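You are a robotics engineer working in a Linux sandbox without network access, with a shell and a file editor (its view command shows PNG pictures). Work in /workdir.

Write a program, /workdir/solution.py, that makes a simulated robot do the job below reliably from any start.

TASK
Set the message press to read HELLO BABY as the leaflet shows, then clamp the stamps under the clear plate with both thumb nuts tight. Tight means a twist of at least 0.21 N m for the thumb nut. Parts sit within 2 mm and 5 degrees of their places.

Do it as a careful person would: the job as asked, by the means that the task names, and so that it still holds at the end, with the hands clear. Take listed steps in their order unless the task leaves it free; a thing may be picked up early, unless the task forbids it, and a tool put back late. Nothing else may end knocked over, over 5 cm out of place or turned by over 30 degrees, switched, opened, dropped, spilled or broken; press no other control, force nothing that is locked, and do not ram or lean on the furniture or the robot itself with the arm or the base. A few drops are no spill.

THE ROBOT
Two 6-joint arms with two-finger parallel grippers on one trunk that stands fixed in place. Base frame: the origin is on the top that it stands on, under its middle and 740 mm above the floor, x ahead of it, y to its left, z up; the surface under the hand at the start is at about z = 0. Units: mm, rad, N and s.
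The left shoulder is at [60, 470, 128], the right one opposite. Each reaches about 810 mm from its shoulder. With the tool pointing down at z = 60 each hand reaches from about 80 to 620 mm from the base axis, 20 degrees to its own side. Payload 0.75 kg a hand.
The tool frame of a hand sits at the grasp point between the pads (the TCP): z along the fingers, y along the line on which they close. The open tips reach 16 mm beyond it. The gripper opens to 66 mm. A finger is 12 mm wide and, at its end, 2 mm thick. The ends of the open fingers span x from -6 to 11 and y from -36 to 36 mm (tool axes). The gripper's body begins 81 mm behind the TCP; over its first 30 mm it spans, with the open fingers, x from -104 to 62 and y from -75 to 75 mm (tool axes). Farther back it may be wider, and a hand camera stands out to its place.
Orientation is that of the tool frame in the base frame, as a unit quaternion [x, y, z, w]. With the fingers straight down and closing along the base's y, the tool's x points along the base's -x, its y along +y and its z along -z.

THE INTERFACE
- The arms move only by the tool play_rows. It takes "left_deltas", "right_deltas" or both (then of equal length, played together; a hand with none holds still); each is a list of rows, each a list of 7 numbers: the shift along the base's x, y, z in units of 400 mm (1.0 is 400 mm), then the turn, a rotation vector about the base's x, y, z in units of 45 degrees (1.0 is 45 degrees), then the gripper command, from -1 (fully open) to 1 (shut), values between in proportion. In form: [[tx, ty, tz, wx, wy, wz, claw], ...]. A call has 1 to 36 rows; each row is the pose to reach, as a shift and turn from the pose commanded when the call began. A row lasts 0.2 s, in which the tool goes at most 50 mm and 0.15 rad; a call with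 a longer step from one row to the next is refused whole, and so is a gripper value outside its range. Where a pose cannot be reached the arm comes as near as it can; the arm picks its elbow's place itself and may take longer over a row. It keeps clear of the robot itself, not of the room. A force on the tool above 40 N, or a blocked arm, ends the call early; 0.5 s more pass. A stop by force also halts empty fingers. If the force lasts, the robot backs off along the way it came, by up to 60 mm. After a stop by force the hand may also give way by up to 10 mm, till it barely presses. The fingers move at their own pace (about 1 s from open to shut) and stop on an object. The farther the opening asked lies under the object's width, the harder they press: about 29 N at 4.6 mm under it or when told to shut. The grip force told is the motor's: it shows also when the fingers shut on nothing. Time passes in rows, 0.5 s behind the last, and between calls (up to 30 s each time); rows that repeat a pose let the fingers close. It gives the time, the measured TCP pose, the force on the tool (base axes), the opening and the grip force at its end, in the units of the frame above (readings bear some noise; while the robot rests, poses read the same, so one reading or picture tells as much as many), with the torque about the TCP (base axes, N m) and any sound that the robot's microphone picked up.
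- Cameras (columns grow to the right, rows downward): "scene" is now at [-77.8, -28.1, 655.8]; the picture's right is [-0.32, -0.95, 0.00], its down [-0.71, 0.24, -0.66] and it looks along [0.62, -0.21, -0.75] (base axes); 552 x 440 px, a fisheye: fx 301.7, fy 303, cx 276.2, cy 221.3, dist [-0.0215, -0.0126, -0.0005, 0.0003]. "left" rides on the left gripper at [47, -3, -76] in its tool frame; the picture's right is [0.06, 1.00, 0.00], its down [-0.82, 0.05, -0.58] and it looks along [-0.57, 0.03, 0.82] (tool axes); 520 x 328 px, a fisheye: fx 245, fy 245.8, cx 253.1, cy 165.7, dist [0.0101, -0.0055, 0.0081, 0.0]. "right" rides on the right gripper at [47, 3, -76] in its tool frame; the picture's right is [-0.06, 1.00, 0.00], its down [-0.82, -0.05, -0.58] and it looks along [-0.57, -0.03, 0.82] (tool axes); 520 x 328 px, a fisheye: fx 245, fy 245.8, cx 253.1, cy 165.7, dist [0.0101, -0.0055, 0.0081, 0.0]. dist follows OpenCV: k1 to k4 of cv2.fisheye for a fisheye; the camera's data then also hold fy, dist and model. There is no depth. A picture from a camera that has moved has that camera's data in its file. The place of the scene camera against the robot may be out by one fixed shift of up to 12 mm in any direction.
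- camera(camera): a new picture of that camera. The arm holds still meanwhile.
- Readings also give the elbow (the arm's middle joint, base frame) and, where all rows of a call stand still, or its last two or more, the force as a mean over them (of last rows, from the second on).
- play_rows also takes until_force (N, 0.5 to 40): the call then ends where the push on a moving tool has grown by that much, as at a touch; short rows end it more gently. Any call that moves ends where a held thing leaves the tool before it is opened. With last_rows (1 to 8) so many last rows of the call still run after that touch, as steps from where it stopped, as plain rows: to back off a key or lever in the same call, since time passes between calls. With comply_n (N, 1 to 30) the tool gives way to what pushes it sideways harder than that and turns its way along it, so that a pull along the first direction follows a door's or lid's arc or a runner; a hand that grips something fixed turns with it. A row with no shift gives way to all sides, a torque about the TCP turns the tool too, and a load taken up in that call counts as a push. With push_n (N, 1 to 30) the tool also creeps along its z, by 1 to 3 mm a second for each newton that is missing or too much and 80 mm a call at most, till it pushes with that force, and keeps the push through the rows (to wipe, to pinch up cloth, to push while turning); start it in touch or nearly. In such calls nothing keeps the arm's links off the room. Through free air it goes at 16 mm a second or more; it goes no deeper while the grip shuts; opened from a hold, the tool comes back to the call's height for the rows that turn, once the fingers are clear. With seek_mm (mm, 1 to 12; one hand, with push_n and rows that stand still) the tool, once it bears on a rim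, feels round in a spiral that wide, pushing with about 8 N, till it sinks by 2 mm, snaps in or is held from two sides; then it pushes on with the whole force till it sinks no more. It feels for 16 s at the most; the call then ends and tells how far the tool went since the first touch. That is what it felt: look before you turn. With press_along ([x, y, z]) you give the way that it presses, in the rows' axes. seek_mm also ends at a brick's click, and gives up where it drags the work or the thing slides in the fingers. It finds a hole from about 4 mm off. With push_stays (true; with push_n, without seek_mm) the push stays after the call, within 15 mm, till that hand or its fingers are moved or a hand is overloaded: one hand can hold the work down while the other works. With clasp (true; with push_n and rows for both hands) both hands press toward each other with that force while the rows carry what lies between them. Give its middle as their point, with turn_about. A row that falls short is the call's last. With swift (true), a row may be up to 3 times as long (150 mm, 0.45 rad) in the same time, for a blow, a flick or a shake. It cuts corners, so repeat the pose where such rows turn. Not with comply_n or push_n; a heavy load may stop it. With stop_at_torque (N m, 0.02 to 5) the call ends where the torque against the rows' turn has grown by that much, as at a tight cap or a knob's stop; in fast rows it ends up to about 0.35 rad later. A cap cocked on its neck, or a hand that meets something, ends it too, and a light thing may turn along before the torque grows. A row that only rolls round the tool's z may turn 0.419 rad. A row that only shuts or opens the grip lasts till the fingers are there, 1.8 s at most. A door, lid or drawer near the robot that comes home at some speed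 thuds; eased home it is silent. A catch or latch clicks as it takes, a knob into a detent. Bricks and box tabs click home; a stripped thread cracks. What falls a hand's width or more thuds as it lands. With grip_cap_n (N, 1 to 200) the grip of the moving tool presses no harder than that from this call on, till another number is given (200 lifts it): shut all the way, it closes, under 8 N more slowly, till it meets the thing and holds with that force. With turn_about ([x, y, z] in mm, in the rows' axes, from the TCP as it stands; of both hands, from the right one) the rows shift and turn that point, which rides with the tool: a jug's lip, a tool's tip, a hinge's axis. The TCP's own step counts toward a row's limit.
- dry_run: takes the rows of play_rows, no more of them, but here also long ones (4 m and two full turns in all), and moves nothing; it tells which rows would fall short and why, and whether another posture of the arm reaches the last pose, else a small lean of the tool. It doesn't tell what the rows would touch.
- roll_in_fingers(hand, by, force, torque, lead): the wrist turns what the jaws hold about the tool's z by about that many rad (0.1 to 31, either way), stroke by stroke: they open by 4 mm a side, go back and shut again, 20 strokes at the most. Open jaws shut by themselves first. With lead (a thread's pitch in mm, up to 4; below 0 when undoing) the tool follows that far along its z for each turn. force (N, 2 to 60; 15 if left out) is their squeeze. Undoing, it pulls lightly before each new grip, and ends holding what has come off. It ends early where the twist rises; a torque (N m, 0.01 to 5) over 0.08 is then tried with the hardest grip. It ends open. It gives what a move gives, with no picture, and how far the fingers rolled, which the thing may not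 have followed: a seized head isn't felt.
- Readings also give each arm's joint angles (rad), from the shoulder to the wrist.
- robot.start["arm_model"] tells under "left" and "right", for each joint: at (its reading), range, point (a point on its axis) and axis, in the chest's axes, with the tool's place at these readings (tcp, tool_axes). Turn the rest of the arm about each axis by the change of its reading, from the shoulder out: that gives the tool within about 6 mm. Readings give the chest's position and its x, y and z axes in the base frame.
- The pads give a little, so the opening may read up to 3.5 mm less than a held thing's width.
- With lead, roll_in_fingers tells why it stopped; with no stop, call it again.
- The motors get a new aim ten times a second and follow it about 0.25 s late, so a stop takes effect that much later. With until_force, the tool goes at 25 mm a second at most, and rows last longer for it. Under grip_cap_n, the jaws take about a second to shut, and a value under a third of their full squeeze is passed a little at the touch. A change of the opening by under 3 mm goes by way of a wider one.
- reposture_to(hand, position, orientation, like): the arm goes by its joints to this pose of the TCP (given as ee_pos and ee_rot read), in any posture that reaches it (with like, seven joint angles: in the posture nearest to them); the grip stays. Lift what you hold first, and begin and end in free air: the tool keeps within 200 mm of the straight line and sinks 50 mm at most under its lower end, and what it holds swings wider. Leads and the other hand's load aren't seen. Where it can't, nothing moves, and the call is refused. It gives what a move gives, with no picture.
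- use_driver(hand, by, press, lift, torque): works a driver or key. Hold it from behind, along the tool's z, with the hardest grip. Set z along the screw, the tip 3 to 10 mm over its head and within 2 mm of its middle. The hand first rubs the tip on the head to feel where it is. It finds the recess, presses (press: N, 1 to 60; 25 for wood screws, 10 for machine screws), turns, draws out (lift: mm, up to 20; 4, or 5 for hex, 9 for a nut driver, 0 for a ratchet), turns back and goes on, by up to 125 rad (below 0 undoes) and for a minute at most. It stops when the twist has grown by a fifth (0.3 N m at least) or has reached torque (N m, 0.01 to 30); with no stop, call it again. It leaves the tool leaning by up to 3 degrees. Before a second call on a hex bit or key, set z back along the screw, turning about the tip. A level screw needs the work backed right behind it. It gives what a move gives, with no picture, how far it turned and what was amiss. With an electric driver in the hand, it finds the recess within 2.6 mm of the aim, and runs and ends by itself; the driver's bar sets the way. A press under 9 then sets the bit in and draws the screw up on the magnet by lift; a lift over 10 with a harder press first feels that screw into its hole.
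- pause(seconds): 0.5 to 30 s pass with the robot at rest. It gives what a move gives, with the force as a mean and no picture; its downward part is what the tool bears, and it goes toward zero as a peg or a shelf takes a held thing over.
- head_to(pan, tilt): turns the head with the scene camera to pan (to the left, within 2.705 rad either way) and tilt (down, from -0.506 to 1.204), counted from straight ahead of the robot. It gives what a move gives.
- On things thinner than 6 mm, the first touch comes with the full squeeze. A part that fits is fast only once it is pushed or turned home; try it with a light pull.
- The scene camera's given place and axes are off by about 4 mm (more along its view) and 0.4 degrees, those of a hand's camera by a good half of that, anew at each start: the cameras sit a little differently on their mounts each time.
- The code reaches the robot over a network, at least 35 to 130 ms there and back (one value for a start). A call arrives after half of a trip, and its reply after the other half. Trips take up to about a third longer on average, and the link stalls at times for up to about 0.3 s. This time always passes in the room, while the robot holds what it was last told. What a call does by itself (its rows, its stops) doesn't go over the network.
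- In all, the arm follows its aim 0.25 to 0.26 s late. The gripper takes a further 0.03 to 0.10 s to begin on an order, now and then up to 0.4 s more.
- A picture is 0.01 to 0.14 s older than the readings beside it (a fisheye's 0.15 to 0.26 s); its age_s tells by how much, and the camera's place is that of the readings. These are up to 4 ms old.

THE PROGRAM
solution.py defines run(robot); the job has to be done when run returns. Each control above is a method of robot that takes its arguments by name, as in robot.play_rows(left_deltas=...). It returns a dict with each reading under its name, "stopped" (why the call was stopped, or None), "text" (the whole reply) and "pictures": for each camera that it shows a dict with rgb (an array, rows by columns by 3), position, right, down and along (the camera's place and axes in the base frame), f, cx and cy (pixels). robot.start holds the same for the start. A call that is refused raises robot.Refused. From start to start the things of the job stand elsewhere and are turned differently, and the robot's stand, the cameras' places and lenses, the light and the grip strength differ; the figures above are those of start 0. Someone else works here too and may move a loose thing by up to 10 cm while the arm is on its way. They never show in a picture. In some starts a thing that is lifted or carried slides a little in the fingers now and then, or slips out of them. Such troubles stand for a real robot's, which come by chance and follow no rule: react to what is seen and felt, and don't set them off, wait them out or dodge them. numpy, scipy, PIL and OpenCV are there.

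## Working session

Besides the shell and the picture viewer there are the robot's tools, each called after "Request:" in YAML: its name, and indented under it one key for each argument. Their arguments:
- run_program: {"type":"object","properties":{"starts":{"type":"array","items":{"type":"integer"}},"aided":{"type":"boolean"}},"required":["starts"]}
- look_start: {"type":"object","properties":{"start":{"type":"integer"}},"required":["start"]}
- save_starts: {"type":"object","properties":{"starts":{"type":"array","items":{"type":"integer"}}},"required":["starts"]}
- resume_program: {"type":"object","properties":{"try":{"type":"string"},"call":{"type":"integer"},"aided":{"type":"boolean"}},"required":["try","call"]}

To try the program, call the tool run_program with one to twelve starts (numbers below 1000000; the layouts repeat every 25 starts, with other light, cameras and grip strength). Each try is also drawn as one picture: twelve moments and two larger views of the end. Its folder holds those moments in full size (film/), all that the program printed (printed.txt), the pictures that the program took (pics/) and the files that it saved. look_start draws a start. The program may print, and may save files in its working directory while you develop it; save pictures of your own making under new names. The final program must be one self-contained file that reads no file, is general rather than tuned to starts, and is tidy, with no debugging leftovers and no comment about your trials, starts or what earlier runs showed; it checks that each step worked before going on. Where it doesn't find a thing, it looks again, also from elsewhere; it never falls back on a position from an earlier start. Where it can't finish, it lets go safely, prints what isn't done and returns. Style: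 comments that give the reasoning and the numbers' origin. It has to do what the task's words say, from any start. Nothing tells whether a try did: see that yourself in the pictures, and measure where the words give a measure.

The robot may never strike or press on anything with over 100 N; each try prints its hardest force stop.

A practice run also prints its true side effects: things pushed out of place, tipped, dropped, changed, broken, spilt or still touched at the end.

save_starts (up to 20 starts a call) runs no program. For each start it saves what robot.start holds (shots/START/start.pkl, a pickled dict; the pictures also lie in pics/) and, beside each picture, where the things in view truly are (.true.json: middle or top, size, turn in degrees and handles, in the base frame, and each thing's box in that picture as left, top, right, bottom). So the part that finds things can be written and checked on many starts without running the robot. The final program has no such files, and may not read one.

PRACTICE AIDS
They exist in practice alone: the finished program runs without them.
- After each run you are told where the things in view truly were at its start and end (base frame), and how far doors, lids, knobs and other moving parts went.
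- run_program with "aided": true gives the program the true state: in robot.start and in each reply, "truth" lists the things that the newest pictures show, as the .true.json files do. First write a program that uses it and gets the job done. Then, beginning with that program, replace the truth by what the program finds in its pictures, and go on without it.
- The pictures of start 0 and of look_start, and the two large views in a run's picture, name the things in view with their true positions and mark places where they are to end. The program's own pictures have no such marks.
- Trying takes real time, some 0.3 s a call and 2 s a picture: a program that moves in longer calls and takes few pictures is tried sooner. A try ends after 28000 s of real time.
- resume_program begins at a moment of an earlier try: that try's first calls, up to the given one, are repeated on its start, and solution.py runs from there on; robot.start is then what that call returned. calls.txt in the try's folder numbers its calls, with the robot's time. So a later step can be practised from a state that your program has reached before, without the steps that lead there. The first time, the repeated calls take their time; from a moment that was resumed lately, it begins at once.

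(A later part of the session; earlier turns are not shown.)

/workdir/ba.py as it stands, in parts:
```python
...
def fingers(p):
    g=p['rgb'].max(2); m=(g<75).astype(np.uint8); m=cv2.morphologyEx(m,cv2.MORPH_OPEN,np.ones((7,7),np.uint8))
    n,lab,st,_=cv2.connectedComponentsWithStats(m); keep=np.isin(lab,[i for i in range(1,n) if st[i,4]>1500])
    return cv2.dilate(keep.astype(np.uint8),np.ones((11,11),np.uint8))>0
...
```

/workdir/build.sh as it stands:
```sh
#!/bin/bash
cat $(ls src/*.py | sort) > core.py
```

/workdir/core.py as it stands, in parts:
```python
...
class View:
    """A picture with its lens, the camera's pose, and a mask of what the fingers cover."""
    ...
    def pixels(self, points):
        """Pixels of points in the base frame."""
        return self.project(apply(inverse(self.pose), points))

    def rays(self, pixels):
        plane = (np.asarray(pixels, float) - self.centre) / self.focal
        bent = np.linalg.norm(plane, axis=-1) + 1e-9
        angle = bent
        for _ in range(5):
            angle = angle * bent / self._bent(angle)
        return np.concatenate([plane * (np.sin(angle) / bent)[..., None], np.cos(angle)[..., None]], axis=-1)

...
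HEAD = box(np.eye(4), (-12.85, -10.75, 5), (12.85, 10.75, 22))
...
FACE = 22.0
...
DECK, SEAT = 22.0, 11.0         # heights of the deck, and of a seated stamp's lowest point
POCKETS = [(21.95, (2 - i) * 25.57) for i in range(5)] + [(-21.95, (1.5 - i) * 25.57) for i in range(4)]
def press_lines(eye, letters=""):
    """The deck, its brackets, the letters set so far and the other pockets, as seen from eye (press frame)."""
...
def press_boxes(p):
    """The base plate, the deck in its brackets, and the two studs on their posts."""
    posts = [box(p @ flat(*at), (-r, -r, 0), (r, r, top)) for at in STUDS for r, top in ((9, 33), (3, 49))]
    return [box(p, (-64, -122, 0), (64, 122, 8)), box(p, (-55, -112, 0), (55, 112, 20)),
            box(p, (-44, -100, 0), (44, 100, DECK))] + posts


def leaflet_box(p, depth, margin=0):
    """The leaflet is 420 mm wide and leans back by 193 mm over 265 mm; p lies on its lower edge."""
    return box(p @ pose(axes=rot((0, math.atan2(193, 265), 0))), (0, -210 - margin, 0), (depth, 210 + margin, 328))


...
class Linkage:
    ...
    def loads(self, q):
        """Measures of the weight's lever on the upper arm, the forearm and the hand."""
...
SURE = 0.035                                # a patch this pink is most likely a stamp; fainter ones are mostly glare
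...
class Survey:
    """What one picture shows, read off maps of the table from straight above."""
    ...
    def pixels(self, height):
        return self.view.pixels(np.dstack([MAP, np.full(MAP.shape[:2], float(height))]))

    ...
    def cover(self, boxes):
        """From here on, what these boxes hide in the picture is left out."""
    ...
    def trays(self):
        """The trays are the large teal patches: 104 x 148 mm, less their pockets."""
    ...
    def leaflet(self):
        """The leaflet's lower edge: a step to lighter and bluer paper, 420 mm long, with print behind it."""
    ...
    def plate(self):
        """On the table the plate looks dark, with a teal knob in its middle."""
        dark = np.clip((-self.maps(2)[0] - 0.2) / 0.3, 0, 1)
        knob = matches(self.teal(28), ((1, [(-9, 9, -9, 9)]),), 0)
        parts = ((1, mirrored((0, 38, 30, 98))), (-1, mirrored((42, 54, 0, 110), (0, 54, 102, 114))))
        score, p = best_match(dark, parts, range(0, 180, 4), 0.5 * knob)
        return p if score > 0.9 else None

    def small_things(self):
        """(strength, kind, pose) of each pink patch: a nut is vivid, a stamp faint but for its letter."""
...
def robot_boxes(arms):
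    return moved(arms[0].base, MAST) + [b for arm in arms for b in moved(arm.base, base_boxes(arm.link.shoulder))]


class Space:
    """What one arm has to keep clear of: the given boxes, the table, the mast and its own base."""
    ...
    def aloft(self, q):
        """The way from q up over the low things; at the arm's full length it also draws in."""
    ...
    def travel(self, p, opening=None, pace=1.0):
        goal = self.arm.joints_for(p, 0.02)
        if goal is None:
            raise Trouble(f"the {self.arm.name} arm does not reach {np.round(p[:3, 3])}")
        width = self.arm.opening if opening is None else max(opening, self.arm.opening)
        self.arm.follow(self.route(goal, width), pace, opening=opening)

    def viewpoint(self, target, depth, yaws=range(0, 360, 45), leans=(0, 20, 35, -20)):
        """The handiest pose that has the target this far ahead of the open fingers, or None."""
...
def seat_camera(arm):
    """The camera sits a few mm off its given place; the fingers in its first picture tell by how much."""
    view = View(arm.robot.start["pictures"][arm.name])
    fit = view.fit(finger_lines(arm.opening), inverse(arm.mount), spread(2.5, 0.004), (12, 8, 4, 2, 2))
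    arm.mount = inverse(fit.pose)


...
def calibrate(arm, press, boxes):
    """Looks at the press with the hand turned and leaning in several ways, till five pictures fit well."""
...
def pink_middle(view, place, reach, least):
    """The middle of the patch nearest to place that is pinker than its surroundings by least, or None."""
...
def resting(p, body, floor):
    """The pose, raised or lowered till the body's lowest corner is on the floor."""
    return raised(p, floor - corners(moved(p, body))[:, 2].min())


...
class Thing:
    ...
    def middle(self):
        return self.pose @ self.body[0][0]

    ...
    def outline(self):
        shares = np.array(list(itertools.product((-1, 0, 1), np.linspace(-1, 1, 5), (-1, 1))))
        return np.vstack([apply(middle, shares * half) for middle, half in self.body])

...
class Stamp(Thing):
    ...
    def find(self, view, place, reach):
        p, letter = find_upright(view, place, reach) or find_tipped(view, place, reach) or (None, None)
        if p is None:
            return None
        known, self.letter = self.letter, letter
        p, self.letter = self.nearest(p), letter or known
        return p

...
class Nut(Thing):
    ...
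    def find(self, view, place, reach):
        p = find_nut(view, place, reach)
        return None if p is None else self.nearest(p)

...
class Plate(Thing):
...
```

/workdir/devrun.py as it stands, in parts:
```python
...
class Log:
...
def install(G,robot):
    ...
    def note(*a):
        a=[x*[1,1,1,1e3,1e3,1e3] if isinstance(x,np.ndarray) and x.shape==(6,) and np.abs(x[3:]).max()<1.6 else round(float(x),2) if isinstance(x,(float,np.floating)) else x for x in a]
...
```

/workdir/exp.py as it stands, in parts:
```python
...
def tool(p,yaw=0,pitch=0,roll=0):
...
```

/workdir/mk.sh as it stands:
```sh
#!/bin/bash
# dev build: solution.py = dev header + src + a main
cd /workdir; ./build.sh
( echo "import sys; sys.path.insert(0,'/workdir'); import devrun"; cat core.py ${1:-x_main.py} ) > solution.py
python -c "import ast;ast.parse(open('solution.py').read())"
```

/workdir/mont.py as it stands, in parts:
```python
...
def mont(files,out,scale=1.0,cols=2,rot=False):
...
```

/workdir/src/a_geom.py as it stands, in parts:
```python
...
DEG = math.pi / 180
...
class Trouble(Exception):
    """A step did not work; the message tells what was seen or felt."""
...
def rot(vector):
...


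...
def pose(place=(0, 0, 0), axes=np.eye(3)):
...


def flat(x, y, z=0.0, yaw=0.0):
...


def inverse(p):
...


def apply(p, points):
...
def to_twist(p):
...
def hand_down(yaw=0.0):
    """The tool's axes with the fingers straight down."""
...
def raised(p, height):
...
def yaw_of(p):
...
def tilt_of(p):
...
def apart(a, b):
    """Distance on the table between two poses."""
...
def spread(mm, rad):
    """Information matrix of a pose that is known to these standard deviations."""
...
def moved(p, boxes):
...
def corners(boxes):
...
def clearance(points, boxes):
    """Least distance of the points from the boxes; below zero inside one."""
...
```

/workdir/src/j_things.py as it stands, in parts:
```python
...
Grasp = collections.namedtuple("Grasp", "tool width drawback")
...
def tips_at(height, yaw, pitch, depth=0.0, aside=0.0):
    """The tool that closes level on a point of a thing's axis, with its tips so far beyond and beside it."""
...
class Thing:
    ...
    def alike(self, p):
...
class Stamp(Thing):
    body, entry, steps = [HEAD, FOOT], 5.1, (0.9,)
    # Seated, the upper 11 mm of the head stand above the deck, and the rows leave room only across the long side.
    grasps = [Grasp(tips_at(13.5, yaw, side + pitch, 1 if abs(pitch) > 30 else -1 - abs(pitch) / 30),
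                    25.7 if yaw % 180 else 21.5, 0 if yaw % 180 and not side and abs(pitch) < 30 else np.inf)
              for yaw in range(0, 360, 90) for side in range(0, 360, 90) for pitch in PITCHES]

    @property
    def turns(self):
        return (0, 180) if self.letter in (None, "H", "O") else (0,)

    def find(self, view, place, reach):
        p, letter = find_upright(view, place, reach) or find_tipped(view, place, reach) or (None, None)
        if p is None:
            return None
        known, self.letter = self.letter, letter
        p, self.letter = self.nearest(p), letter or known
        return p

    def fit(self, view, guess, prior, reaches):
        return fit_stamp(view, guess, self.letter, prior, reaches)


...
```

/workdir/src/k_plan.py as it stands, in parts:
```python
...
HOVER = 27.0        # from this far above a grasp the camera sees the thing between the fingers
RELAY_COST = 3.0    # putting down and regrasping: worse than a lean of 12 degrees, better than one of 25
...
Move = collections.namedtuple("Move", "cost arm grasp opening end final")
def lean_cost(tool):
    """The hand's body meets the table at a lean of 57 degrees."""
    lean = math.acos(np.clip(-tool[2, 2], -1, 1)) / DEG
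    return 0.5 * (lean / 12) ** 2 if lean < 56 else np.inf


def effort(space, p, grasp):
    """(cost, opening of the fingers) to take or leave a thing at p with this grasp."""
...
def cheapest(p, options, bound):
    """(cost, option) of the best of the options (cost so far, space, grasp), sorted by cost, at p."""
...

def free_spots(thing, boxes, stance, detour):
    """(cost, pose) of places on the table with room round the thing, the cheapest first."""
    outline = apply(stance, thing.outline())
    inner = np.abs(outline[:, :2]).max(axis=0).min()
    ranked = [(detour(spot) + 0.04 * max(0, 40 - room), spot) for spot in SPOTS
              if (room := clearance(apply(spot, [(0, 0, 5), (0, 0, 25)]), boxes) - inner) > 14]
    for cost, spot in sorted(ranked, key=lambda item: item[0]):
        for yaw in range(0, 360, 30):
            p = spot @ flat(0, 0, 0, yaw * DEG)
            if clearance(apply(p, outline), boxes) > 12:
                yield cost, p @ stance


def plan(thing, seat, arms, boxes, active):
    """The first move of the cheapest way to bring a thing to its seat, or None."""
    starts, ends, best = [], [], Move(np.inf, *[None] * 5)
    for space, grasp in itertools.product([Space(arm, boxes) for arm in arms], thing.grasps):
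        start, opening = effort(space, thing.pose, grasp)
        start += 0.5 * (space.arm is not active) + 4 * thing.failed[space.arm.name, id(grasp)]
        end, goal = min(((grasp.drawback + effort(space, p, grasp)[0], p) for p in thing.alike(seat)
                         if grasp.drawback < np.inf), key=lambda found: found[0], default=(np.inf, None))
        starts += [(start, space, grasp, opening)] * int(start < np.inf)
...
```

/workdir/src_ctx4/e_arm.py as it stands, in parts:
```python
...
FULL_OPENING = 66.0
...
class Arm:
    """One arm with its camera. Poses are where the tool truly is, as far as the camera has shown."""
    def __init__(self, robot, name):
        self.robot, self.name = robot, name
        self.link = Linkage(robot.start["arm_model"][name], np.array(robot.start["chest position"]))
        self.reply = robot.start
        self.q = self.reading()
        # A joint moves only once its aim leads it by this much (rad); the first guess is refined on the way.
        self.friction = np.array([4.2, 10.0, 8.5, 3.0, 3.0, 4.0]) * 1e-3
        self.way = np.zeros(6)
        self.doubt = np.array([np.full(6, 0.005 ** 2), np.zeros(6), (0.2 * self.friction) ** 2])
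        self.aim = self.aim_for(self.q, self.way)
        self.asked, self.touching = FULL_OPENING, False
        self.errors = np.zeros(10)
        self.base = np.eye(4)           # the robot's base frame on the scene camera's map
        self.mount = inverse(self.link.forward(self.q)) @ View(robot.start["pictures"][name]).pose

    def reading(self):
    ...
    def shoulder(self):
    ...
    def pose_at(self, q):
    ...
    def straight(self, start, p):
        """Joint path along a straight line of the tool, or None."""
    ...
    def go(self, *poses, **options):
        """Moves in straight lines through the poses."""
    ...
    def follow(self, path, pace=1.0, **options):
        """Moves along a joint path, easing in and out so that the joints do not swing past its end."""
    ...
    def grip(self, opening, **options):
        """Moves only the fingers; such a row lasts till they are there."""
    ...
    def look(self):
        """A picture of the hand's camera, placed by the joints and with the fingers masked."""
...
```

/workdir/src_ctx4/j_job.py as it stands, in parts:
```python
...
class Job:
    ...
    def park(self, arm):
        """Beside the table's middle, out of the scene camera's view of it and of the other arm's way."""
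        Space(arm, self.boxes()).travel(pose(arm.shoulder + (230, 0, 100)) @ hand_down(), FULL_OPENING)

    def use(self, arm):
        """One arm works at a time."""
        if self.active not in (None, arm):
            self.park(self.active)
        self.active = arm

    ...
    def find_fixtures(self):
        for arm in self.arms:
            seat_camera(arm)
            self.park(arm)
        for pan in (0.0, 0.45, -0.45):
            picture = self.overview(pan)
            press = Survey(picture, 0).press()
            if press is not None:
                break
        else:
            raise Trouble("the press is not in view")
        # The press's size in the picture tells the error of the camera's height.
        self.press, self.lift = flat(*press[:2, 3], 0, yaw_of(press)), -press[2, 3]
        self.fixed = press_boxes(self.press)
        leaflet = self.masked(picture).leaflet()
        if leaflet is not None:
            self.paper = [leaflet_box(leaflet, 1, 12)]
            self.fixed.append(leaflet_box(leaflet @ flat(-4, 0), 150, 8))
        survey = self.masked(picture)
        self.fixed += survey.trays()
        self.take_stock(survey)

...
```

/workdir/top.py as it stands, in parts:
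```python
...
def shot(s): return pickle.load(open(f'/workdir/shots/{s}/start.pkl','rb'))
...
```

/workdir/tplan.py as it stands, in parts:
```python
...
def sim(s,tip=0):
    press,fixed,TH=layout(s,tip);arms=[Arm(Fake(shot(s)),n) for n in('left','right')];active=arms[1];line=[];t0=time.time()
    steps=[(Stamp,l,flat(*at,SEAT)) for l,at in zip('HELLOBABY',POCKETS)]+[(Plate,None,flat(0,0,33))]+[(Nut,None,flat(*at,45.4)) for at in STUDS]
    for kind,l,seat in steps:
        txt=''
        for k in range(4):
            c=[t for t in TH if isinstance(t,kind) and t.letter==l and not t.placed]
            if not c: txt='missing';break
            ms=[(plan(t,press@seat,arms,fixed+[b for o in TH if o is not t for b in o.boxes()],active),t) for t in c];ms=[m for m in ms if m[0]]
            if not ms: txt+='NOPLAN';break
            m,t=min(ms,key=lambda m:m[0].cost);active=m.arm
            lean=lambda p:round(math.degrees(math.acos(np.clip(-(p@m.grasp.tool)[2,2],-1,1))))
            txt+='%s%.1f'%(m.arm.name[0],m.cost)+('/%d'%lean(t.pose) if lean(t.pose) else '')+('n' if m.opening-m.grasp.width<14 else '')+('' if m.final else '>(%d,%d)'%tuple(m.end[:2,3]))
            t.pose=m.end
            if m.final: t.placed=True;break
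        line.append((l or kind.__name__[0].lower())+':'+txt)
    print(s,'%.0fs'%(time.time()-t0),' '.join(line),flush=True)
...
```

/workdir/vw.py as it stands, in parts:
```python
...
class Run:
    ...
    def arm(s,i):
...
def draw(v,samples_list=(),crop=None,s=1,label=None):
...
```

View /workdir/v/b.png

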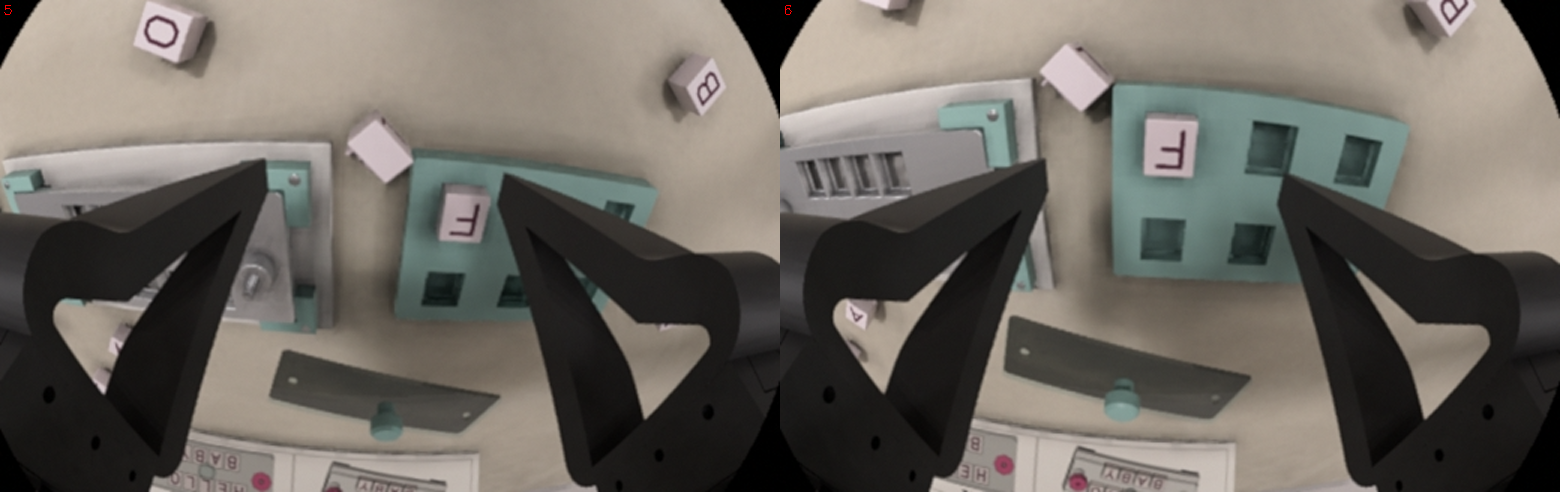

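View /workdir/v/a.png

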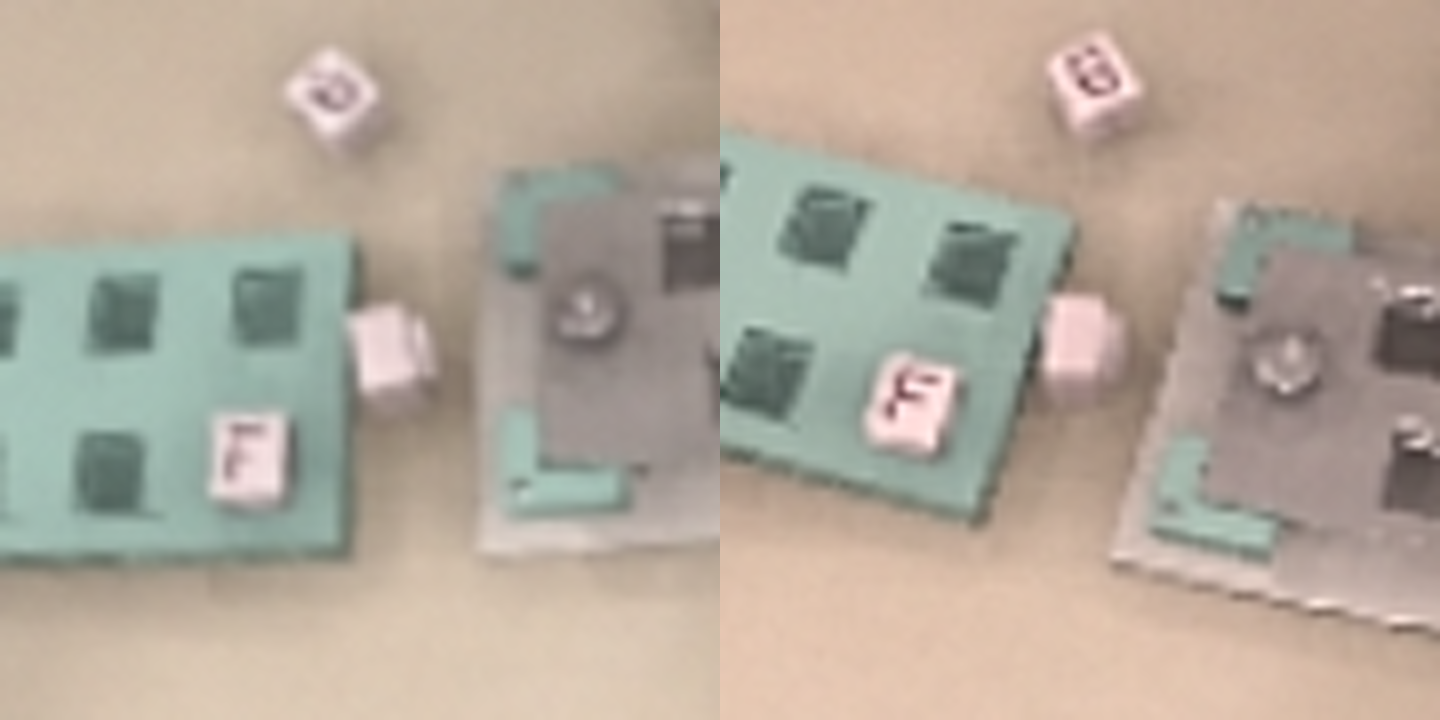

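```bash
cd /workdir && python - <<'E'
from vw import *; from top import shot
v=View(shot(24)['pictures']['scene'])
mont([draw(v,s=2)],'v/a.png',1,1)
print(v.pixels(np.array([568,284,11.]))*2)
E
```

```text
[574.64 324.6 ]
```

View /workdir/v/a.png

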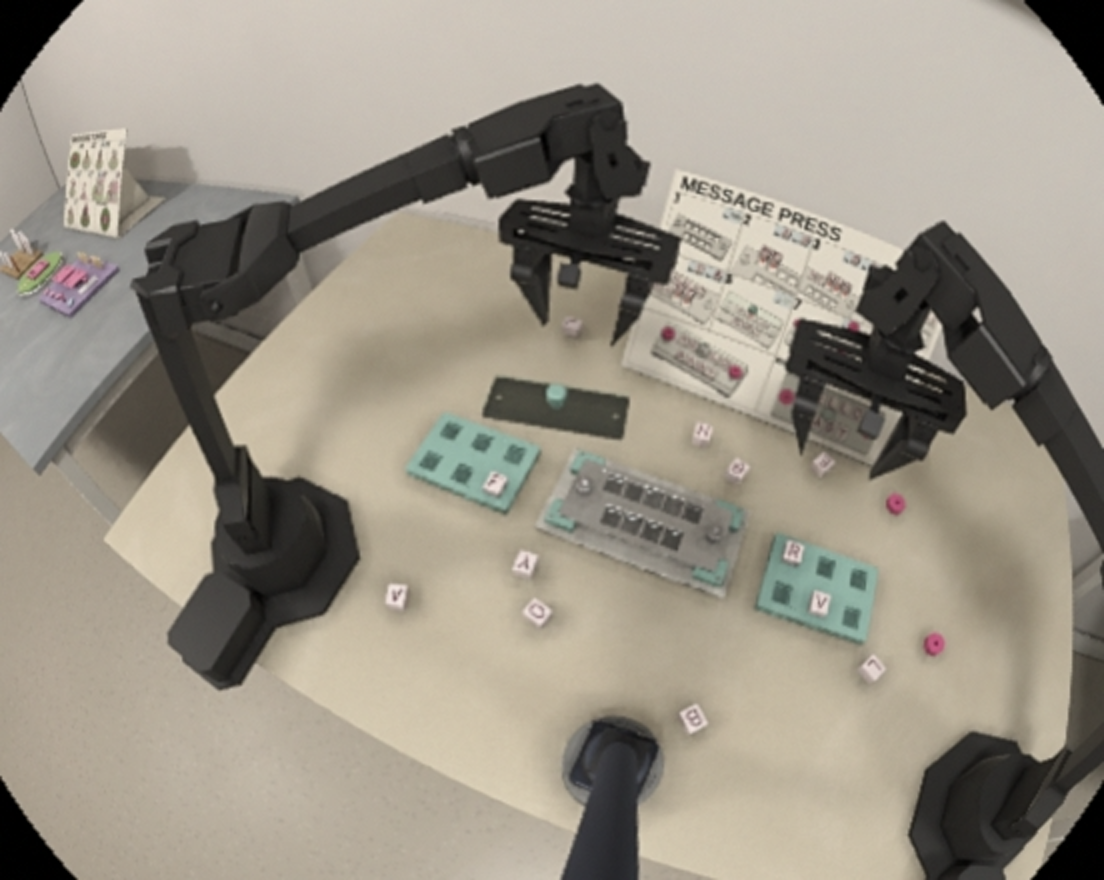

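```bash
cd /workdir && python - <<'E'
s=open('src/k_plan.py').read()
i=s.index('def plan(')
s=s[:i]+'''def regrasp(thing, seat, stance, starts, ends, boxes, best):
    """A move that is cheaper than best, if there is one, to a spot where one of the ends can take the thing on."""
    least = [min((cost + lean_cost(stance @ grasp.tool) for cost, _, grasp, *_ in options), default=np.inf)
             for options in (starts, ends)]
    for cost, p in free_spots(thing, boxes, stance, lambda spot: 0.002 * (apart(spot, thing.pose) + apart(spot, seat))):
        cost += RELAY_COST
        if cost + least[0] + min(least[1], 40) >= best.cost - 0.3:
            break
        # Where none can, the thing is at least brought nearer.
        cost += cheapest(p, ends, min(40 + 0.05 * apart(p, seat), best.cost - cost - least[0]))[0]
        first, option = cheapest(p, starts, best.cost - cost - 0.01)
        if option is not None:
            best = Move(cost + first, option[1].arm, option[2], option[3], p, False)
    return best


def plan(thing, seat, arms, boxes, active):
    """The first move of the cheapest way to bring a thing to its seat; its cost is infinite if there is none."""
    starts, ends, flips, best = [], [], [], Move(np.inf, *[None] * 5)
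    for space, grasp in itertools.product([Space(arm, boxes) for arm in arms], thing.grasps):
        start, opening = effort(space, thing.pose, grasp)
        start += 0.5 * (space.arm is not active) + 4 * thing.failed[space.arm.name, id(grasp)]
        end, goal = min(((grasp.drawback + effort(space, p, grasp)[0], p) for p in thing.alike(seat)
                         if grasp.drawback < np.inf), key=lambda found: found[0], default=(np.inf, None))
        starts.append((start, space, grasp, opening))
        ends.append((end, space, grasp))
        flips.append((lean_cost(grasp.tool), space, grasp))
        if start + end < best.cost:
            best = Move(start + end, space.arm, grasp, opening, goal, True)
    starts, ends, flips = (sorted((option for option in options if option[0] < np.inf), key=lambda option: option[0])
                           for options in (starts, ends, flips))
    boxes = boxes + robot_boxes(arms)
    best = regrasp(thing, seat, np.eye(4), starts, ends, boxes, best) if ends else best
    if best.cost == np.inf and tilt_of(thing.pose) > 45 * DEG:
        # A stamp that cannot be stood up from where it lies is first laid on a side in the open.
        for tip in ((90, 0, 0), (-90, 0, 0), (0, 90, 0), (0, -90, 0)):
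            side = resting(pose(axes=rot(np.array(tip) * DEG)) @ inverse(HEAD[0]), thing.body, 0)
            best = regrasp(thing, seat, side, starts, flips, boxes, best)
    return best
'''
open('src/k_plan.py','w').write(s)
s=open('src/j_things.py').read()
s=s.replace('''    grasps = [Grasp(tips_at(13.5, yaw, side + pitch, 1 if abs(pitch) > 30 else -1 - abs(pitch) / 30),
''','''    # A lying stamp is taken 3 mm higher, to pass over the 12 mm high tray that it may lie against.
    grasps = [Grasp(tips_at(13.5, yaw, side + pitch, -1 - abs(pitch) / 30 - 3 * bool(side % 180 and abs(pitch) < 30)),
''')
open('src/j_things.py','w').write(s)
s=open('tplan.py').read()
s=s.replace("ms=[m for m in ms if m[0]]","ms=[m for m in ms if m[0].cost<np.inf]").replace("range(4):","range(5):")
open('tplan.py','w').write(s)
E
./build.sh; (python tplan.py 3 3,1 3,2 3,3 3,8 > /tmp/a.txt 2>&1 & python tplan.py 10 10,1 10,2 10,3 10,5 0,2 8,2 > /tmp/b.txt 2>&1; wait); cat /tmp/a.txt /tmp/b.txt
```

```text
Still running in the background as job /tmp/bash_jobs.1000/4d0a9a71eeea (pid 4631).
```

```bash
cat /tmp/a.txt /tmp/b.txt; kill -- -$(cat /tmp/bash_jobs.1000/4d0a9a71eeea/pid)
```

```text
3 373s H:r2.0 E:l1.6 L:l1.0 L:r1.5 O:l1.5 B:l1.1 A:l2.7 B:r1.6 Y:l20.4>(113,71)l17.8>(113,71)l17.8>(113,71)l17.8>(113,71)l17.8>(113,71) p:l0.1 n:r4.3>(120,-80)l0.5 n:r0.5
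3 22s H:r2.0 E:l1.6 L:l1.0 L:r1.5 O:l1.5 B:l1.1 A:l2.7 B:r1.6 Y:l22.3/38>(120,60)l1.3 p:l0.1 n:r4.3>(120,-80)l0.5 n:r0.5
10 399s H:r1.1 E:r1.1 L:r1.1 L:r18.9n>(108,6)r18.1>(108,6)r18.1>(108,6)r18.1>(108,6)r18.1>(108,6) O:r1.1 B:r1.1 A:r1.0 B:l5.3>(120,80)r1.5 Y:l5.6>(120,80)r1.5 p:r2.7/12 n:r0.0 n:r4.7/12>(380,-300)r0.0
```

```bash
cd /workdir && python - <<'E'
s=open('src/k_plan.py').read()
s=s.replace('''    """The hand's body meets the table at a lean of 57 degrees."""
    lean = math.acos(np.clip(-tool[2, 2], -1, 1)) / DEG
    return 0.5 * (lean / 12) ** 2 if lean < 56 else np.inf
''','''    """The hand's body meets the table at a lean of 57 degrees toward its camera, or of 41 away from it."""
    lean = math.acos(np.clip(-tool[2, 2], -1, 1)) / DEG
    return 0.5 * (lean / 12) ** 2 if lean < (56 if tool[2, 0] < 0 else 42) else np.inf
''')
open('src/k_plan.py','w').write(s)
E
./build.sh; (timeout 400 python tplan.py 3 3,1 3,2 3,3 3,8 > /tmp/a.txt 2>&1 & timeout 400 python tplan.py 10 10,1 10,2 10,3 10,5 0,2 8,2 > /tmp/b.txt 2>&1; wait); cat /tmp/a.txt /tmp/b.txt
```

```text
3 25s H:r2.0 E:l1.6 L:l1.0 L:r1.5 O:l1.5 B:l1.1 A:l2.7 B:r1.6 Y:l20.5>(113,48)l18.9/52>(120,40)l1.0 p:l0.1 n:r4.3>(120,-80)l0.5 n:r0.5
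3 22s H:r2.0 E:l1.6 L:l1.0 L:r1.5 O:l1.5 B:l1.1 A:l2.7 B:r1.6 Y:l22.3/38>(120,60)l1.3 p:l0.1 n:r4.3>(120,-80)l0.5 n:r0.5
3 26s H:r2.0 E:l1.6 L:l1.0 L:r1.5 O:l1.5 B:l1.1 A:l2.7 B:r1.6 Y:l20.5>(113,48)l18.9/52>(120,40)l1.0 p:l0.1 n:r4.3>(120,-80)l0.5 n:r0.5
3 26s H:r2.0 E:l1.6 L:l1.0 L:r1.5 O:l1.5 B:l1.1 A:l2.7 B:r1.6 Y:l18.8>(113,68)l18.9/52>(120,60)l1.0 p:l0.1 n:r4.3>(120,-80)l0.5 n:r0.5
3 24s H:r2.0 E:l1.6 L:l1.0 L:r1.5 O:l1.5 B:l1.1 A:l2.7 B:r1.6 Y:NOPLAN p:l0.6 n:r4.3>(120,-80)l0.5 n:r0.5
10 19s H:r1.1 E:r1.1 L:r1.1 L:r18.7n>(108,-6)r19.2/38>(120,20)r1.1 O:r1.1 B:r1.1 A:r1.0 B:l5.3>(120,80)r1.5 Y:l5.7>(120,0)r1.6 p:r2.7/12 n:r0.0 n:r4.7/12>(380,-300)r0.0
10 17s H:r1.1 E:r1.1 L:r1.1 L:r18.1>(108,-6)r19.2/38>(120,20)r1.1 O:r1.1 B:r1.1 A:r1.0 B:l5.3>(120,80)r1.5 Y:l5.7>(120,0)r1.6 p:r2.7/12 n:r0.0 n:r4.7/12>(380,-300)r0.0
10 19s H:r1.1 E:r1.1 L:r1.1 L:r19.8/12>(126,28)l19.8/38>(120,20)r1.6 O:r1.1 B:r1.1 A:r1.0 B:l5.3>(120,80)r1.5 Y:l5.7>(120,0)r1.6 p:r2.7/12 n:r0.0 n:r4.7/12>(380,-300)r0.0
10 16s H:r1.1 E:r1.1 L:r1.1 L:r23.6/38>(120,20)r1.1 O:r1.1 B:r1.1 A:r1.0 B:l5.3>(120,80)r1.5 Y:l5.7>(120,0)r1.6 p:r2.7/12 n:r0.0 n:r4.7/12>(380,-300)r0.0
10 16s H:r1.1 E:r1.1 L:r1.1 L:l24.4/38n>(120,0)r1.6 O:r1.1 B:r1.1 A:r1.0 B:l5.3>(120,80)r1.5 Y:l5.7>(120,0)r1.6 p:r2.7/12 n:r0.0 n:r4.7/12>(380,-300)r0.0
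0 20s H:r7.1/12>(180,-340)r1.2 E:r1.1 L:r2.3 L:r17.8>(420,-186)r18.9/52>(420,-180)r1.1 O:r1.1 B:r1.2 A:l4.2/12 B:l4.9>(180,-80)r1.5 Y:r1.2 p:l4.7>(140,80)r0.6 n:r0.0 n:r0.0
8 12s H:r3.0 E:r1.0 L:r1.2 L:r2.9 O:l5.5>(100,60)r1.6 B:r1.1 A:l1.7 B:l2.7/12 Y:r19.6/52>(360,-20)r1.1 p:l2.2/12 n:r0.5 n:r0.0
```

```bash
cd /workdir && sed -i 's/for tip in ((90, 0, 0), (-90, 0, 0), (0, 90, 0), (0, -90, 0)):/for tip in ((90, 0, 0), (-90, 0, 0), (0, 90, 0), (0, -90, 0), (180, 0, 0)):/' src/k_plan.py && cat > src/l_place.py <<'E'


# ------------------------------------------------------------------ keeping track of the table

class Workplace:
    """The arms, and what is known of the things. All poses lie on the scene camera's map."""

    def __init__(self, robot):
        self.robot = robot
        self.arms = [Arm(robot, name) for name in ("left", "right")]
        self.things, self.fixed, self.paper, self.trays = [], [], [], []
        self.press, self.lift, self.active, self.lost = None, 0.0, None, None

    def boxes(self, *without):
        return self.fixed + [b for thing in self.things if thing not in without for b in thing.boxes()]

    def space(self, arm):
        return Space(arm, self.boxes(arm.load), None if arm.load is None else apply(arm.held, arm.load.outline()))

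    def park(self, arm):
        """Beside the table's middle, out of the scene camera's view of it and of the other arm's way."""
        self.space(arm).travel(pose(arm.shoulder + (230, 0, 100)) @ hand_down(), FULL_OPENING)

    def use(self, arm):
        """One arm works at a time."""
        if self.active not in (None, arm):
            self.park(self.active)
        self.active = arm

    def overview(self, pan):
        self.use(None)
        self.robot.head_to(pan=pan, tilt=1.2 - abs(pan) / 4)
        view = View(self.robot.camera(camera="scene")["pictures"]["scene"])
        view.pose = raised(view.pose, self.lift)
        return view

    def prepare(self):
        for arm in self.arms:
            seat_camera(arm)
            self.park(arm)
        self.find_fixtures()
        for arm in self.arms:
            self.use(arm)
            calibrate(arm, self.press, self.boxes())
        self.inspect_all(SURE)
        # Things may have been moved meanwhile.
        self.take_stock(self.overview(0.0))
        self.inspect_all(SURE)

    def find_fixtures(self):
        for pan in (0.0, 0.45, -0.45):
            view = self.overview(pan)
            press = Survey(view).press()
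            if press is not None:
                break
        else:
            raise Trouble("the press is not in view")
        # The press's size in the picture tells the error of the camera's height.
        self.press, self.lift = flat(*press[:2, 3], 0, yaw_of(press)), -press[2, 3]
        view.pose = raised(view.pose, self.lift)
        survey = Survey(view)
        survey.cover(press_boxes(self.press) + robot_boxes(self.arms))
        self.trays, leaflet = survey.trays(), survey.leaflet()
        self.fixed = press_boxes(self.press) + self.trays
        if leaflet is not None:
            self.paper = [leaflet_box(leaflet, 1, 12)]
            self.fixed.append(leaflet_box(leaflet @ flat(-4, 0), 150, 8))
        self.take_stock(view)

    def take_stock(self, view, near=None):
        """Adds what the view shows and is not known yet. A hand's view counts only near the place looked at."""
        survey = Survey(view)
        survey.cover(self.paper + robot_boxes(self.arms) + [b for t in self.things if t.placed for b in t.boxes()])
        for strength, kind, p in survey.small_things():
            reached = min(apart(p, pose(arm.shoulder)) for arm in self.arms) < 700 and -140 < p[0, 3] < 680
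            if reached and abs(p[1, 3]) < 600 and (near is None or apart(p, near) < 150) and all(
                    apart(p, thing.middle) > 20 for thing in self.things):
                self.things.append((Nut if kind == "nut" else Stamp)(raised(p, self.floor_at(p)), strength))
        if not any(isinstance(thing, Plate) for thing in self.things) and (p := survey.plate()) is not None:
            self.things.append(Plate(p))
        note("stock", [(str(t), np.round(t.pose[:2, 3]).tolist(), round(t.strength, 3)) for t in self.things if not t.measured])  # DEV

    def floor_at(self, p):
        """About how high a thing stands there: between a pocket's floor and the deck, in a tray, or on the table."""
        point = np.array([[*p[:2, 3], 11]])
        return 16 if clearance(point, press_boxes(self.press)) < 0 else 4 if clearance(point, self.trays) < -6 else 0

    def measure(self, thing, view, reach):
        """The pose at which the view shows the thing, within reach of where it was known to be, or None."""
        bottom = corners(moved(thing.pose, thing.body))[:, 2].min()
        p = thing.find(view, np.r_[thing.middle[:2, 3], bottom], reach)
        note("measure", thing, None if p is None else to_twist(inverse(thing.pose) @ p))  # DEV
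        if p is not None:
            # Away from the press, the arm's idea of its height is a few mm off; the floor tells better.
            floor = self.floor_at(p @ thing.body[0][0])
            level = resting(p, thing.body, floor)
            thing.pose, thing.measured = level if floor < 10 and abs(level[2, 3] - p[2, 3]) < 6 else p, True
            self.things = [t for t in self.things if t is thing or t.placed or apart(t.middle, thing.middle) > 16]
        return p

    def lose(self, thing, near):
        self.things, self.lost = [t for t in self.things if t is not thing], near

    def look_at(self, target, depth, **ways):
        """A picture of the target from the nearer hand that has a place to take it from, or None."""
        for arm in sorted(self.arms, key=lambda a: apart(pose(target), pose(a.shoulder)) - 30 * (a is self.active)):
            p = self.space(arm).viewpoint(target, depth, **ways)
            if p is not None:
                self.use(arm)
                self.space(arm).travel(p, FULL_OPENING)
                return arm.look()
        return None

    def inspect(self, thing):
        """A close look; each further one is from another side."""
        ways = dict(yaws=[130 * thing.looks + d for d in (0, 40, -40)], leans=(20, 0, 35, -20)) if thing.looks else {}
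        thing.looks += 1
        target = thing.middle[:3, 3]
        view = self.look_at(target, 120 if isinstance(thing, Plate) else 85, **ways)
        if view is None or self.measure(thing, view, 18) is not None:
            return
        # A nut that was half hidden looks as faint as a stamp.
        nut = Nut(thing.pose)
        if isinstance(thing, Stamp) and self.measure(nut, view, 18) is not None:
            self.things.append(nut)
        elif pink_middle(view, target, 18, 0.04) is None and thing.looks > isinstance(thing, Plate):
            self.lose(thing, self.lost)

    def inspect_all(self, least):
        while todo := [t for t in self.things if not t.measured and t.looks < 3 and t.strength > least]:
            here = self.press if self.active is None else self.active.pose
            side = 0 if self.active is None else np.sign(self.active.shoulder[1])
            self.inspect(min(todo, key=lambda t: apart(t.pose, here) + 1000 * (t.pose[1, 3] * side < 0)))

    def look_round(self, near):
        view = self.look_at(near[:3, 3] * (1, 1, 0), 170)
        if view is not None:
            self.take_stock(view, near)

    def searches(self):
        """Ever wider ways to look for what is missing; each gives how faint a patch is then worth a close look."""
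        yield SURE
        if self.lost is not None:
            near, self.lost = self.lost, None
            self.look_round(near)
            yield SURE
        for pan in (0.0, 0.6, -0.6):
            self.take_stock(self.overview(pan))
            yield SURE
        for x, y in [self.press[:2, 3], *((x, y) for y in (400, 200, 0, -200, -400) for x in (60, 260, 460))]:
            self.look_round(flat(x, y))
            yield SURE
        yield 0.0

    def provide(self, kind, letter):
        """The loose things of this kind and letter. A lying stamp that hides its letter may be any."""
        for least in self.searches():
            self.inspect_all(least)
            for wanted in (letter, None):
                found = [t for t in self.things if isinstance(t, kind) and t.measured and not t.placed and t.letter == wanted]
                if found:
                    return found
        return []
E
cat > src/m_job.py <<'E'


# ------------------------------------------------------------------ the job

MESSAGE = "HELLOBABY"       # the leaflet sets it in this order, the far row first, then the plate and the nuts
PLATE_SEAT = flat(0, 0, SEAT + FACE)
ON_STUD = 45.4              # a nut sinks this far onto the 49 mm high stud before its thread takes


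class Job(Workplace):
    def sight_press(self, arm, view):
        """Where this view shows the press: for the last mm only that counts, not the arm's readings."""
        letters = "".join(t.letter for t in sorted((t for t in self.things if t.placed and t.letter), key=lambda t: t.order))
        hiding = [b for t in self.things if t.placed and not t.letter for b in t.boxes()[:1]]
        if arm.load is not None:
            hiding += moved(view.pose @ inverse(arm.mount) @ arm.held, arm.load.body[:1])
        guess = inverse(view.pose) @ self.press
        for reaches in ((6, 2, 2), (14, 6, 2, 2)):
            fit = view.fit(press_lines(inverse(guess)[:3, 3], letters), guess, spread(reaches[0] / 2.5, 0.015), reaches,
                           others=moved(inverse(view.pose), hiding))
            note("  press", fit.quality, fit.count, to_twist(inverse(guess) @ fit.pose))  # DEV
            if fit.quality > 0.5:
                return view.pose @ fit.pose
        raise Trouble(f"the {arm.name} hand's camera does not find the press")

    def sight_load(self, arm, view):
        """Where the load lies in the fingers. Between flat pads it can only slide along them and turn on them."""
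        tool, turn = view.pose @ inverse(arm.mount), np.kron(np.eye(2), arm.held[:3, :3])
        (p, quality), (slid, better) = (
            arm.load.fit(view, tool @ arm.held, turn.T @ spread((mm, 0.7, mm), (0.02, rad, 0.02)) @ turn, reaches)
            for mm, rad, reaches in ((1.5, 0.05, (5, 2, 2)), (5, 0.2, (14, 6, 2, 2))))
        held = inverse(tool) @ (slid if better > quality + 0.08 else p)
        note("  load", quality, better, to_twist(inverse(arm.held) @ held), arm.opening)  # DEV
        if max(quality, better) > 0.45:
            arm.held = held

    def pick(self, thing, move):
        """Takes the thing up. Gives False if the last look shows that it needs another plan."""
        arm, grasp, letter, p = move.arm, move.grasp, thing.letter, thing.pose
        self.use(arm)
        self.space(arm).travel(raised(p @ grasp.tool, HOVER), move.opening)
        for _ in range(3):
            before, p = p, self.measure(thing, arm.look(), 14)
            if p is None:
                self.lose(thing, thing.pose)
                raise Trouble(f"the {thing} is no longer where it was")
            tool, off = p @ grasp.tool, to_twist(inverse(before @ grasp.tool) @ p @ grasp.tool)
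            cost, opening = effort(Space(arm, self.boxes(thing)), thing.pose, grasp)
            if cost == np.inf or thing.letter != letter or np.linalg.norm(off[3:]) > 15 * DEG:
                return False
            if np.linalg.norm(off[:3]) < 4 and opening == arm.asked:
                break
            arm.go(raised(tool, HOVER), opening=opening)
        arm.go(raised(tool, 16), tool, touching=True)
        if arm.held_up > 3.5:
            raise Trouble(f"the fingers met something above the {thing}")
        arm.grip(0)
        note("gripped", thing, arm.opening, arm.held_up)  # DEV
        if abs(arm.opening + 0.8 - grasp.width) > 2.5:
            raise Trouble(f"the fingers closed to {arm.opening} mm at the {thing}")
        arm.load, arm.held = thing, inverse(grasp.tool)
        self.sight_load(arm, arm.look())
        return True

    def let_go(self, arm):
        """Opens by little, so that the fingers stay clear of the neighbours, and draws straight up."""
        if arm.load is not None:
            arm.load.pose, arm.load = arm.pose_at(arm.reading()) @ arm.held, None
        arm.grip(min(arm.opening + 9, FULL_OPENING) if arm.asked == 0 else arm.asked)
        arm.follow([arm.q] + (arm.straight(arm.q, raised(arm.pose, 35)) or Space(arm, self.boxes()).aloft(arm.q) or [arm.q]))

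    def put_down(self, arm, p):
        """Feels for the table in steps of 3 mm, about 8 N each, as its height is known only to a few mm."""
        self.space(arm).travel(raised(p @ inverse(arm.held), 20))
        self.sight_load(arm, arm.look())
        for depth in range(1, 14, 3):
            arm.go(raised(p @ inverse(arm.held), -depth), touching=True)
            note("  down", depth, arm.held_up)  # DEV
            if arm.held_up > 2.5:
                break
        arm.go(raised(arm.pose, max(arm.held_up - 1.5, 0)), touching=True)
        self.let_go(arm)

    def insert(self, arm, seat):
        """Lowers the load into its seat (press frame), which takes it within about 1 mm.

        The soft arm lands some tenths of a mm off, anew each time, so a miss is lifted and tried again.
        """
        thing, random, offset = arm.load, np.random.default_rng(), np.zeros(3)
        press = self.press
        self.space(arm).travel(raised(press @ seat @ inverse(arm.held), thing.entry + 13))
        for attempt in range(8):
            view = arm.look()
            self.sight_load(arm, view)
            press = self.sight_press(arm, view)
            for height in thing.steps:
                arm.go(raised(press @ pose(offset) @ seat @ inverse(arm.held), height), touching=True)
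                view = arm.look()
                self.sight_load(arm, view)
                there = inverse(self.sight_press(arm, view)) @ view.pose @ inverse(arm.mount) @ arm.held
                note("insert", attempt, height, to_twist(inverse(seat) @ there), arm.held_up)  # DEV
                if apply(inverse(seat) @ there, thing.feet)[:, 2].max() > height + 2.1:
                    break
            else:
                arm.go(raised(arm.pose, -height - 0.5), touching=True)
                return
            miss = there[:3, 3] - seat[:3, 3]
            offset = (0.5 * (offset - miss) + random.normal(0, 0.1 * attempt, 3)) * (1, 1, 0)
            arm.go(raised(arm.pose, thing.entry + 13 - height))
        raise Trouble(f"the {thing} does not go into its place")

    def seated(self, thing, seat, arm, view):
        """Whether the view shows the thing in its seat, to the task's 2 mm and 5 degrees."""
        press, letter = self.sight_press(arm, view), thing.letter
        p = self.measure(thing, view, 8)
        if p is None:
            self.lose(thing, thing.pose)
            return False
        off = min((to_twist(inverse(press @ seat) @ other) for other in thing.alike(p)), key=lambda t: abs(t[5]))
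        note("seated?", thing, off)  # DEV
        return thing.letter == letter and np.abs(off[:3]).max() < 2 and np.linalg.norm(off[3:]) < 5 * DEG

    def recover(self):
        """After a mishap: what is still held goes onto a free spot, and the hand draws up."""
        arm = self.active
        if arm is None:
            return
        thing = arm.load
        if thing is not None:
            arm.grip(0)
            if arm.opening < 15:
                arm.load = None
                self.lose(thing, arm.pose)
        if arm.load is not None:
            space, grasp = Space(arm, self.boxes(thing)), Grasp(inverse(arm.held), arm.opening, 0)
            boxes = self.boxes(thing) + robot_boxes(self.arms)
            for stance in stances(thing):
                for _, p in free_spots(thing, boxes, stance, lambda spot: 0.004 * apart(spot, arm.pose)):
                    if effort(space, p, grasp)[0] < 20:
                        return self.put_down(arm, p)
        self.let_go(arm)

    def bring(self, kind, letter, seat):
        """Brings a thing of this kind into its seat and gives the arm, which still holds it; or None."""
        things = self.provide(kind, letter)
        if not things:
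            raise Unfinished(f"no {kind.__name__.lower()} {letter or ''} was found")
        move, thing = min(((plan(t, self.press @ seat, self.arms, self.boxes(t), self.active), t) for t in things),
                          key=lambda found: found[0].cost)
        if move.cost == np.inf:
            self.lose(thing, thing.pose)
            raise Trouble(f"the fingers find no room at the {thing}")
        note("MOVE", thing, thing.pose[:3, 3], move.arm.name, move.cost, move.opening, move.final, move.end[:2, 3])  # DEV
        try:
            if not self.pick(thing, move):
                return None
            if not move.final:
                return self.put_down(move.arm, move.end)
            self.insert(move.arm, inverse(self.press) @ move.end)
            return move.arm
        except Trouble:
            thing.failed[move.arm.name, id(move.grasp)] += 1
            raise

    def set_part(self, kind, letter, seat):
        for _ in range(12):
            checkpoint(self)  # DEV
            try:
                arm = self.bring(kind, letter, seat)
                if arm is not None:
                    thing = arm.load
                    self.let_go(arm)
                    thing.pose = self.press @ seat @ inverse(self.press @ seat) @ thing.pose
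                    thing.order = sum(t.placed for t in self.things)
                    thing.placed = True
                    thing.placed = self.seated(thing, seat, arm, arm.look())
                    if thing.placed:
                        return thing
            except (Trouble, self.robot.Refused) as trouble:
                print(trouble)
                note("TROUBLE", trouble)  # DEV
                self.recover()
        raise Unfinished(f"the {kind.__name__.lower()} {letter or ''} is not in its place")


class Unfinished(Exception):
    """The job cannot go on."""
E
python - <<'E'
s=open('/workdir/src/k_plan.py').read()
s=s.replace('''        for tip in ((90, 0, 0), (-90, 0, 0), (0, 90, 0), (0, -90, 0), (180, 0, 0)):
            side = resting(pose(axes=rot(np.array(tip) * DEG)) @ inverse(HEAD[0]), thing.body, 0)
            best''','''        for side in stances(thing)[1:]:
            best''')
s=s.replace('''def free_spots(''','''def stances(thing):
    """The ways in which a thing can rest on the table, upright first."""
    tips = ((90, 0, 0), (-90, 0, 0), (0, 90, 0), (0, -90, 0), (180, 0, 0)) if isinstance(thing, Stamp) else ()
    return [np.eye(4)] + [resting(pose(axes=rot(np.array(tip) * DEG)) @ inverse(HEAD[0]), thing.body, 0) for tip in tips]


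def free_spots(''')
open('/workdir/src/k_plan.py','w').write(s)
s=open('/workdir/src/e_arm.py').read()
s=s.replace('''        self.errors = np.zeros(10)
''','''        self.load, self.held = None, None       # what the fingers hold, and its pose in the tool's frame
        self.errors = np.zeros(10)
''')
open('/workdir/src/e_arm.py','w').write(s)
E
cat > x_main.py <<'E'


def run(robot):
    R,_,save=devrun.install(globals(),robot);job=None
    try:
        job=devrun.restore(globals(),R)
        if job is None:
            job=Job(R);job.prepare()
        for i,(letter,at) in enumerate(zip(MESSAGE,POCKETS)):
            if sum(t.placed for t in job.things)<=i: job.set_part(Stamp,letter,flat(*at,SEAT))
        if sum(t.placed for t in job.things)<=9: job.set_part(Plate,None,PLATE_SEAT)
        checkpoint(job)
        job.use(None)
    finally: save(job)
E
cat >> devrun.py <<'E'

# checkpoints: the Job's state at a call, for resume_program (/workdir/resume.txt: "RUN call")
def _dump(job):
    def arm(a): return {k:v for k,v in a.__dict__.items() if k not in('robot','link','load')}|dict(load=job.things.index(a.load) if a.load in job.things else None)
    import collections
    d={k:v for k,v in job.__dict__.items() if k not in('robot','arms','things','active')}
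    for k,v in d.items():
        if isinstance(v,list) and any(x is t for x in v for t in job.things): d[k]=('things',[job.things.index(x) for x in v])
    return dict(job=d,arms=[arm(a)|dict(reply={k:v for k,v in a.reply.items() if k!='pictures'}) for a in job.arms],things=[(type(t).__name__,dict(t.__dict__)|dict(failed=collections.Counter())) for t in job.things],active=None if job.active is None else job.arms.index(job.active))
def checkpointer(G,R):
    C={}
    def checkpoint(job):
        C[len(R.log)-1+R.first]=pickle.loads(pickle.dumps(_dump(job)));pickle.dump(dict(C=C,start=R.origin),open('check.pkl','wb'));G['note']('checkpoint',len(R.log)-1+R.first)
    G['checkpoint']=checkpoint
def load(G,R,run,call):
    D=pickle.load(open(f'/workdir/runs/{run}/check.pkl','rb'));d=D['C'][call];R.start=D['start'];R.origin=D['start'];R.first=call
    job=G['Job'](R);job.things=[]
    for n,st in d['things']:
        t=G[n].__new__(G[n]);t.__dict__.update(st);job.things.append(t)
    job.__dict__.update({k:[job.things[i] for i in v[1]] if isinstance(v,tuple) and v[0]=='things' else v for k,v in d['job'].items()})
    for a,st in zip(job.arms,d['arms']):
        a.__dict__.update(st);a.load=None if a.load is None else job.things[a.load]
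    job.active=None if d['active'] is None else job.arms[d['active']]
    return job
def restore(G,R):
    R.first=0;R.origin=R.start;checkpointer(G,R)
    if R.start.get('t',0)==0 and 'arm_model' in R.start and len(R.start.get('pictures',{}))==3: return None
    run,call=open('/workdir/resume.txt').read().split();job=load(G,R,run,int(call));R.log[0]=('start',{},R.origin);return job
E
./mk.sh; head -5 runs/012_start10/calls.txt; python - <<'E'
import pickle
L=pickle.load(open('/workdir/runs/012_start10/log.pkl','rb'));print(len(L));print([(n) for n,k,r in L[:8]])
E
tail -2 runs/012_start10/calls.txt
```

```text
1 3.5 s play_rows
2 6.6 s play_rows
3 7.9 s head_to
4 7.9 s camera
5 19.4 s play_rows
57
['start', 'play_rows', 'play_rows', 'head_to', 'camera', 'play_rows', 'camera', 'play_rows']
55 106.0 s camera
56 110.2 s play_rows
```

```bash
cd /workdir && python - <<'E'
s=open('src/l_place.py').read()
s=s.replace('''        survey.cover(self.paper + robot_boxes(self.arms) + [b for t in self.things if t.placed for b in t.boxes()])
''','''        # From afar, the grey of the press passes for pink.
        survey.cover(self.paper + robot_boxes(self.arms) + [b for t in self.things if t.placed for b in t.boxes()]
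                     + press_boxes(self.press) * (near is None))
''')
open('src/l_place.py','w').write(s)
s=open('src/m_job.py').read()
s=s.replace("                    thing.pose = self.press @ seat @ inverse(self.press @ seat) @ thing.pose\n","")
open('src/m_job.py','w').write(s)
E
./mk.sh
```

```text
(no output)
```

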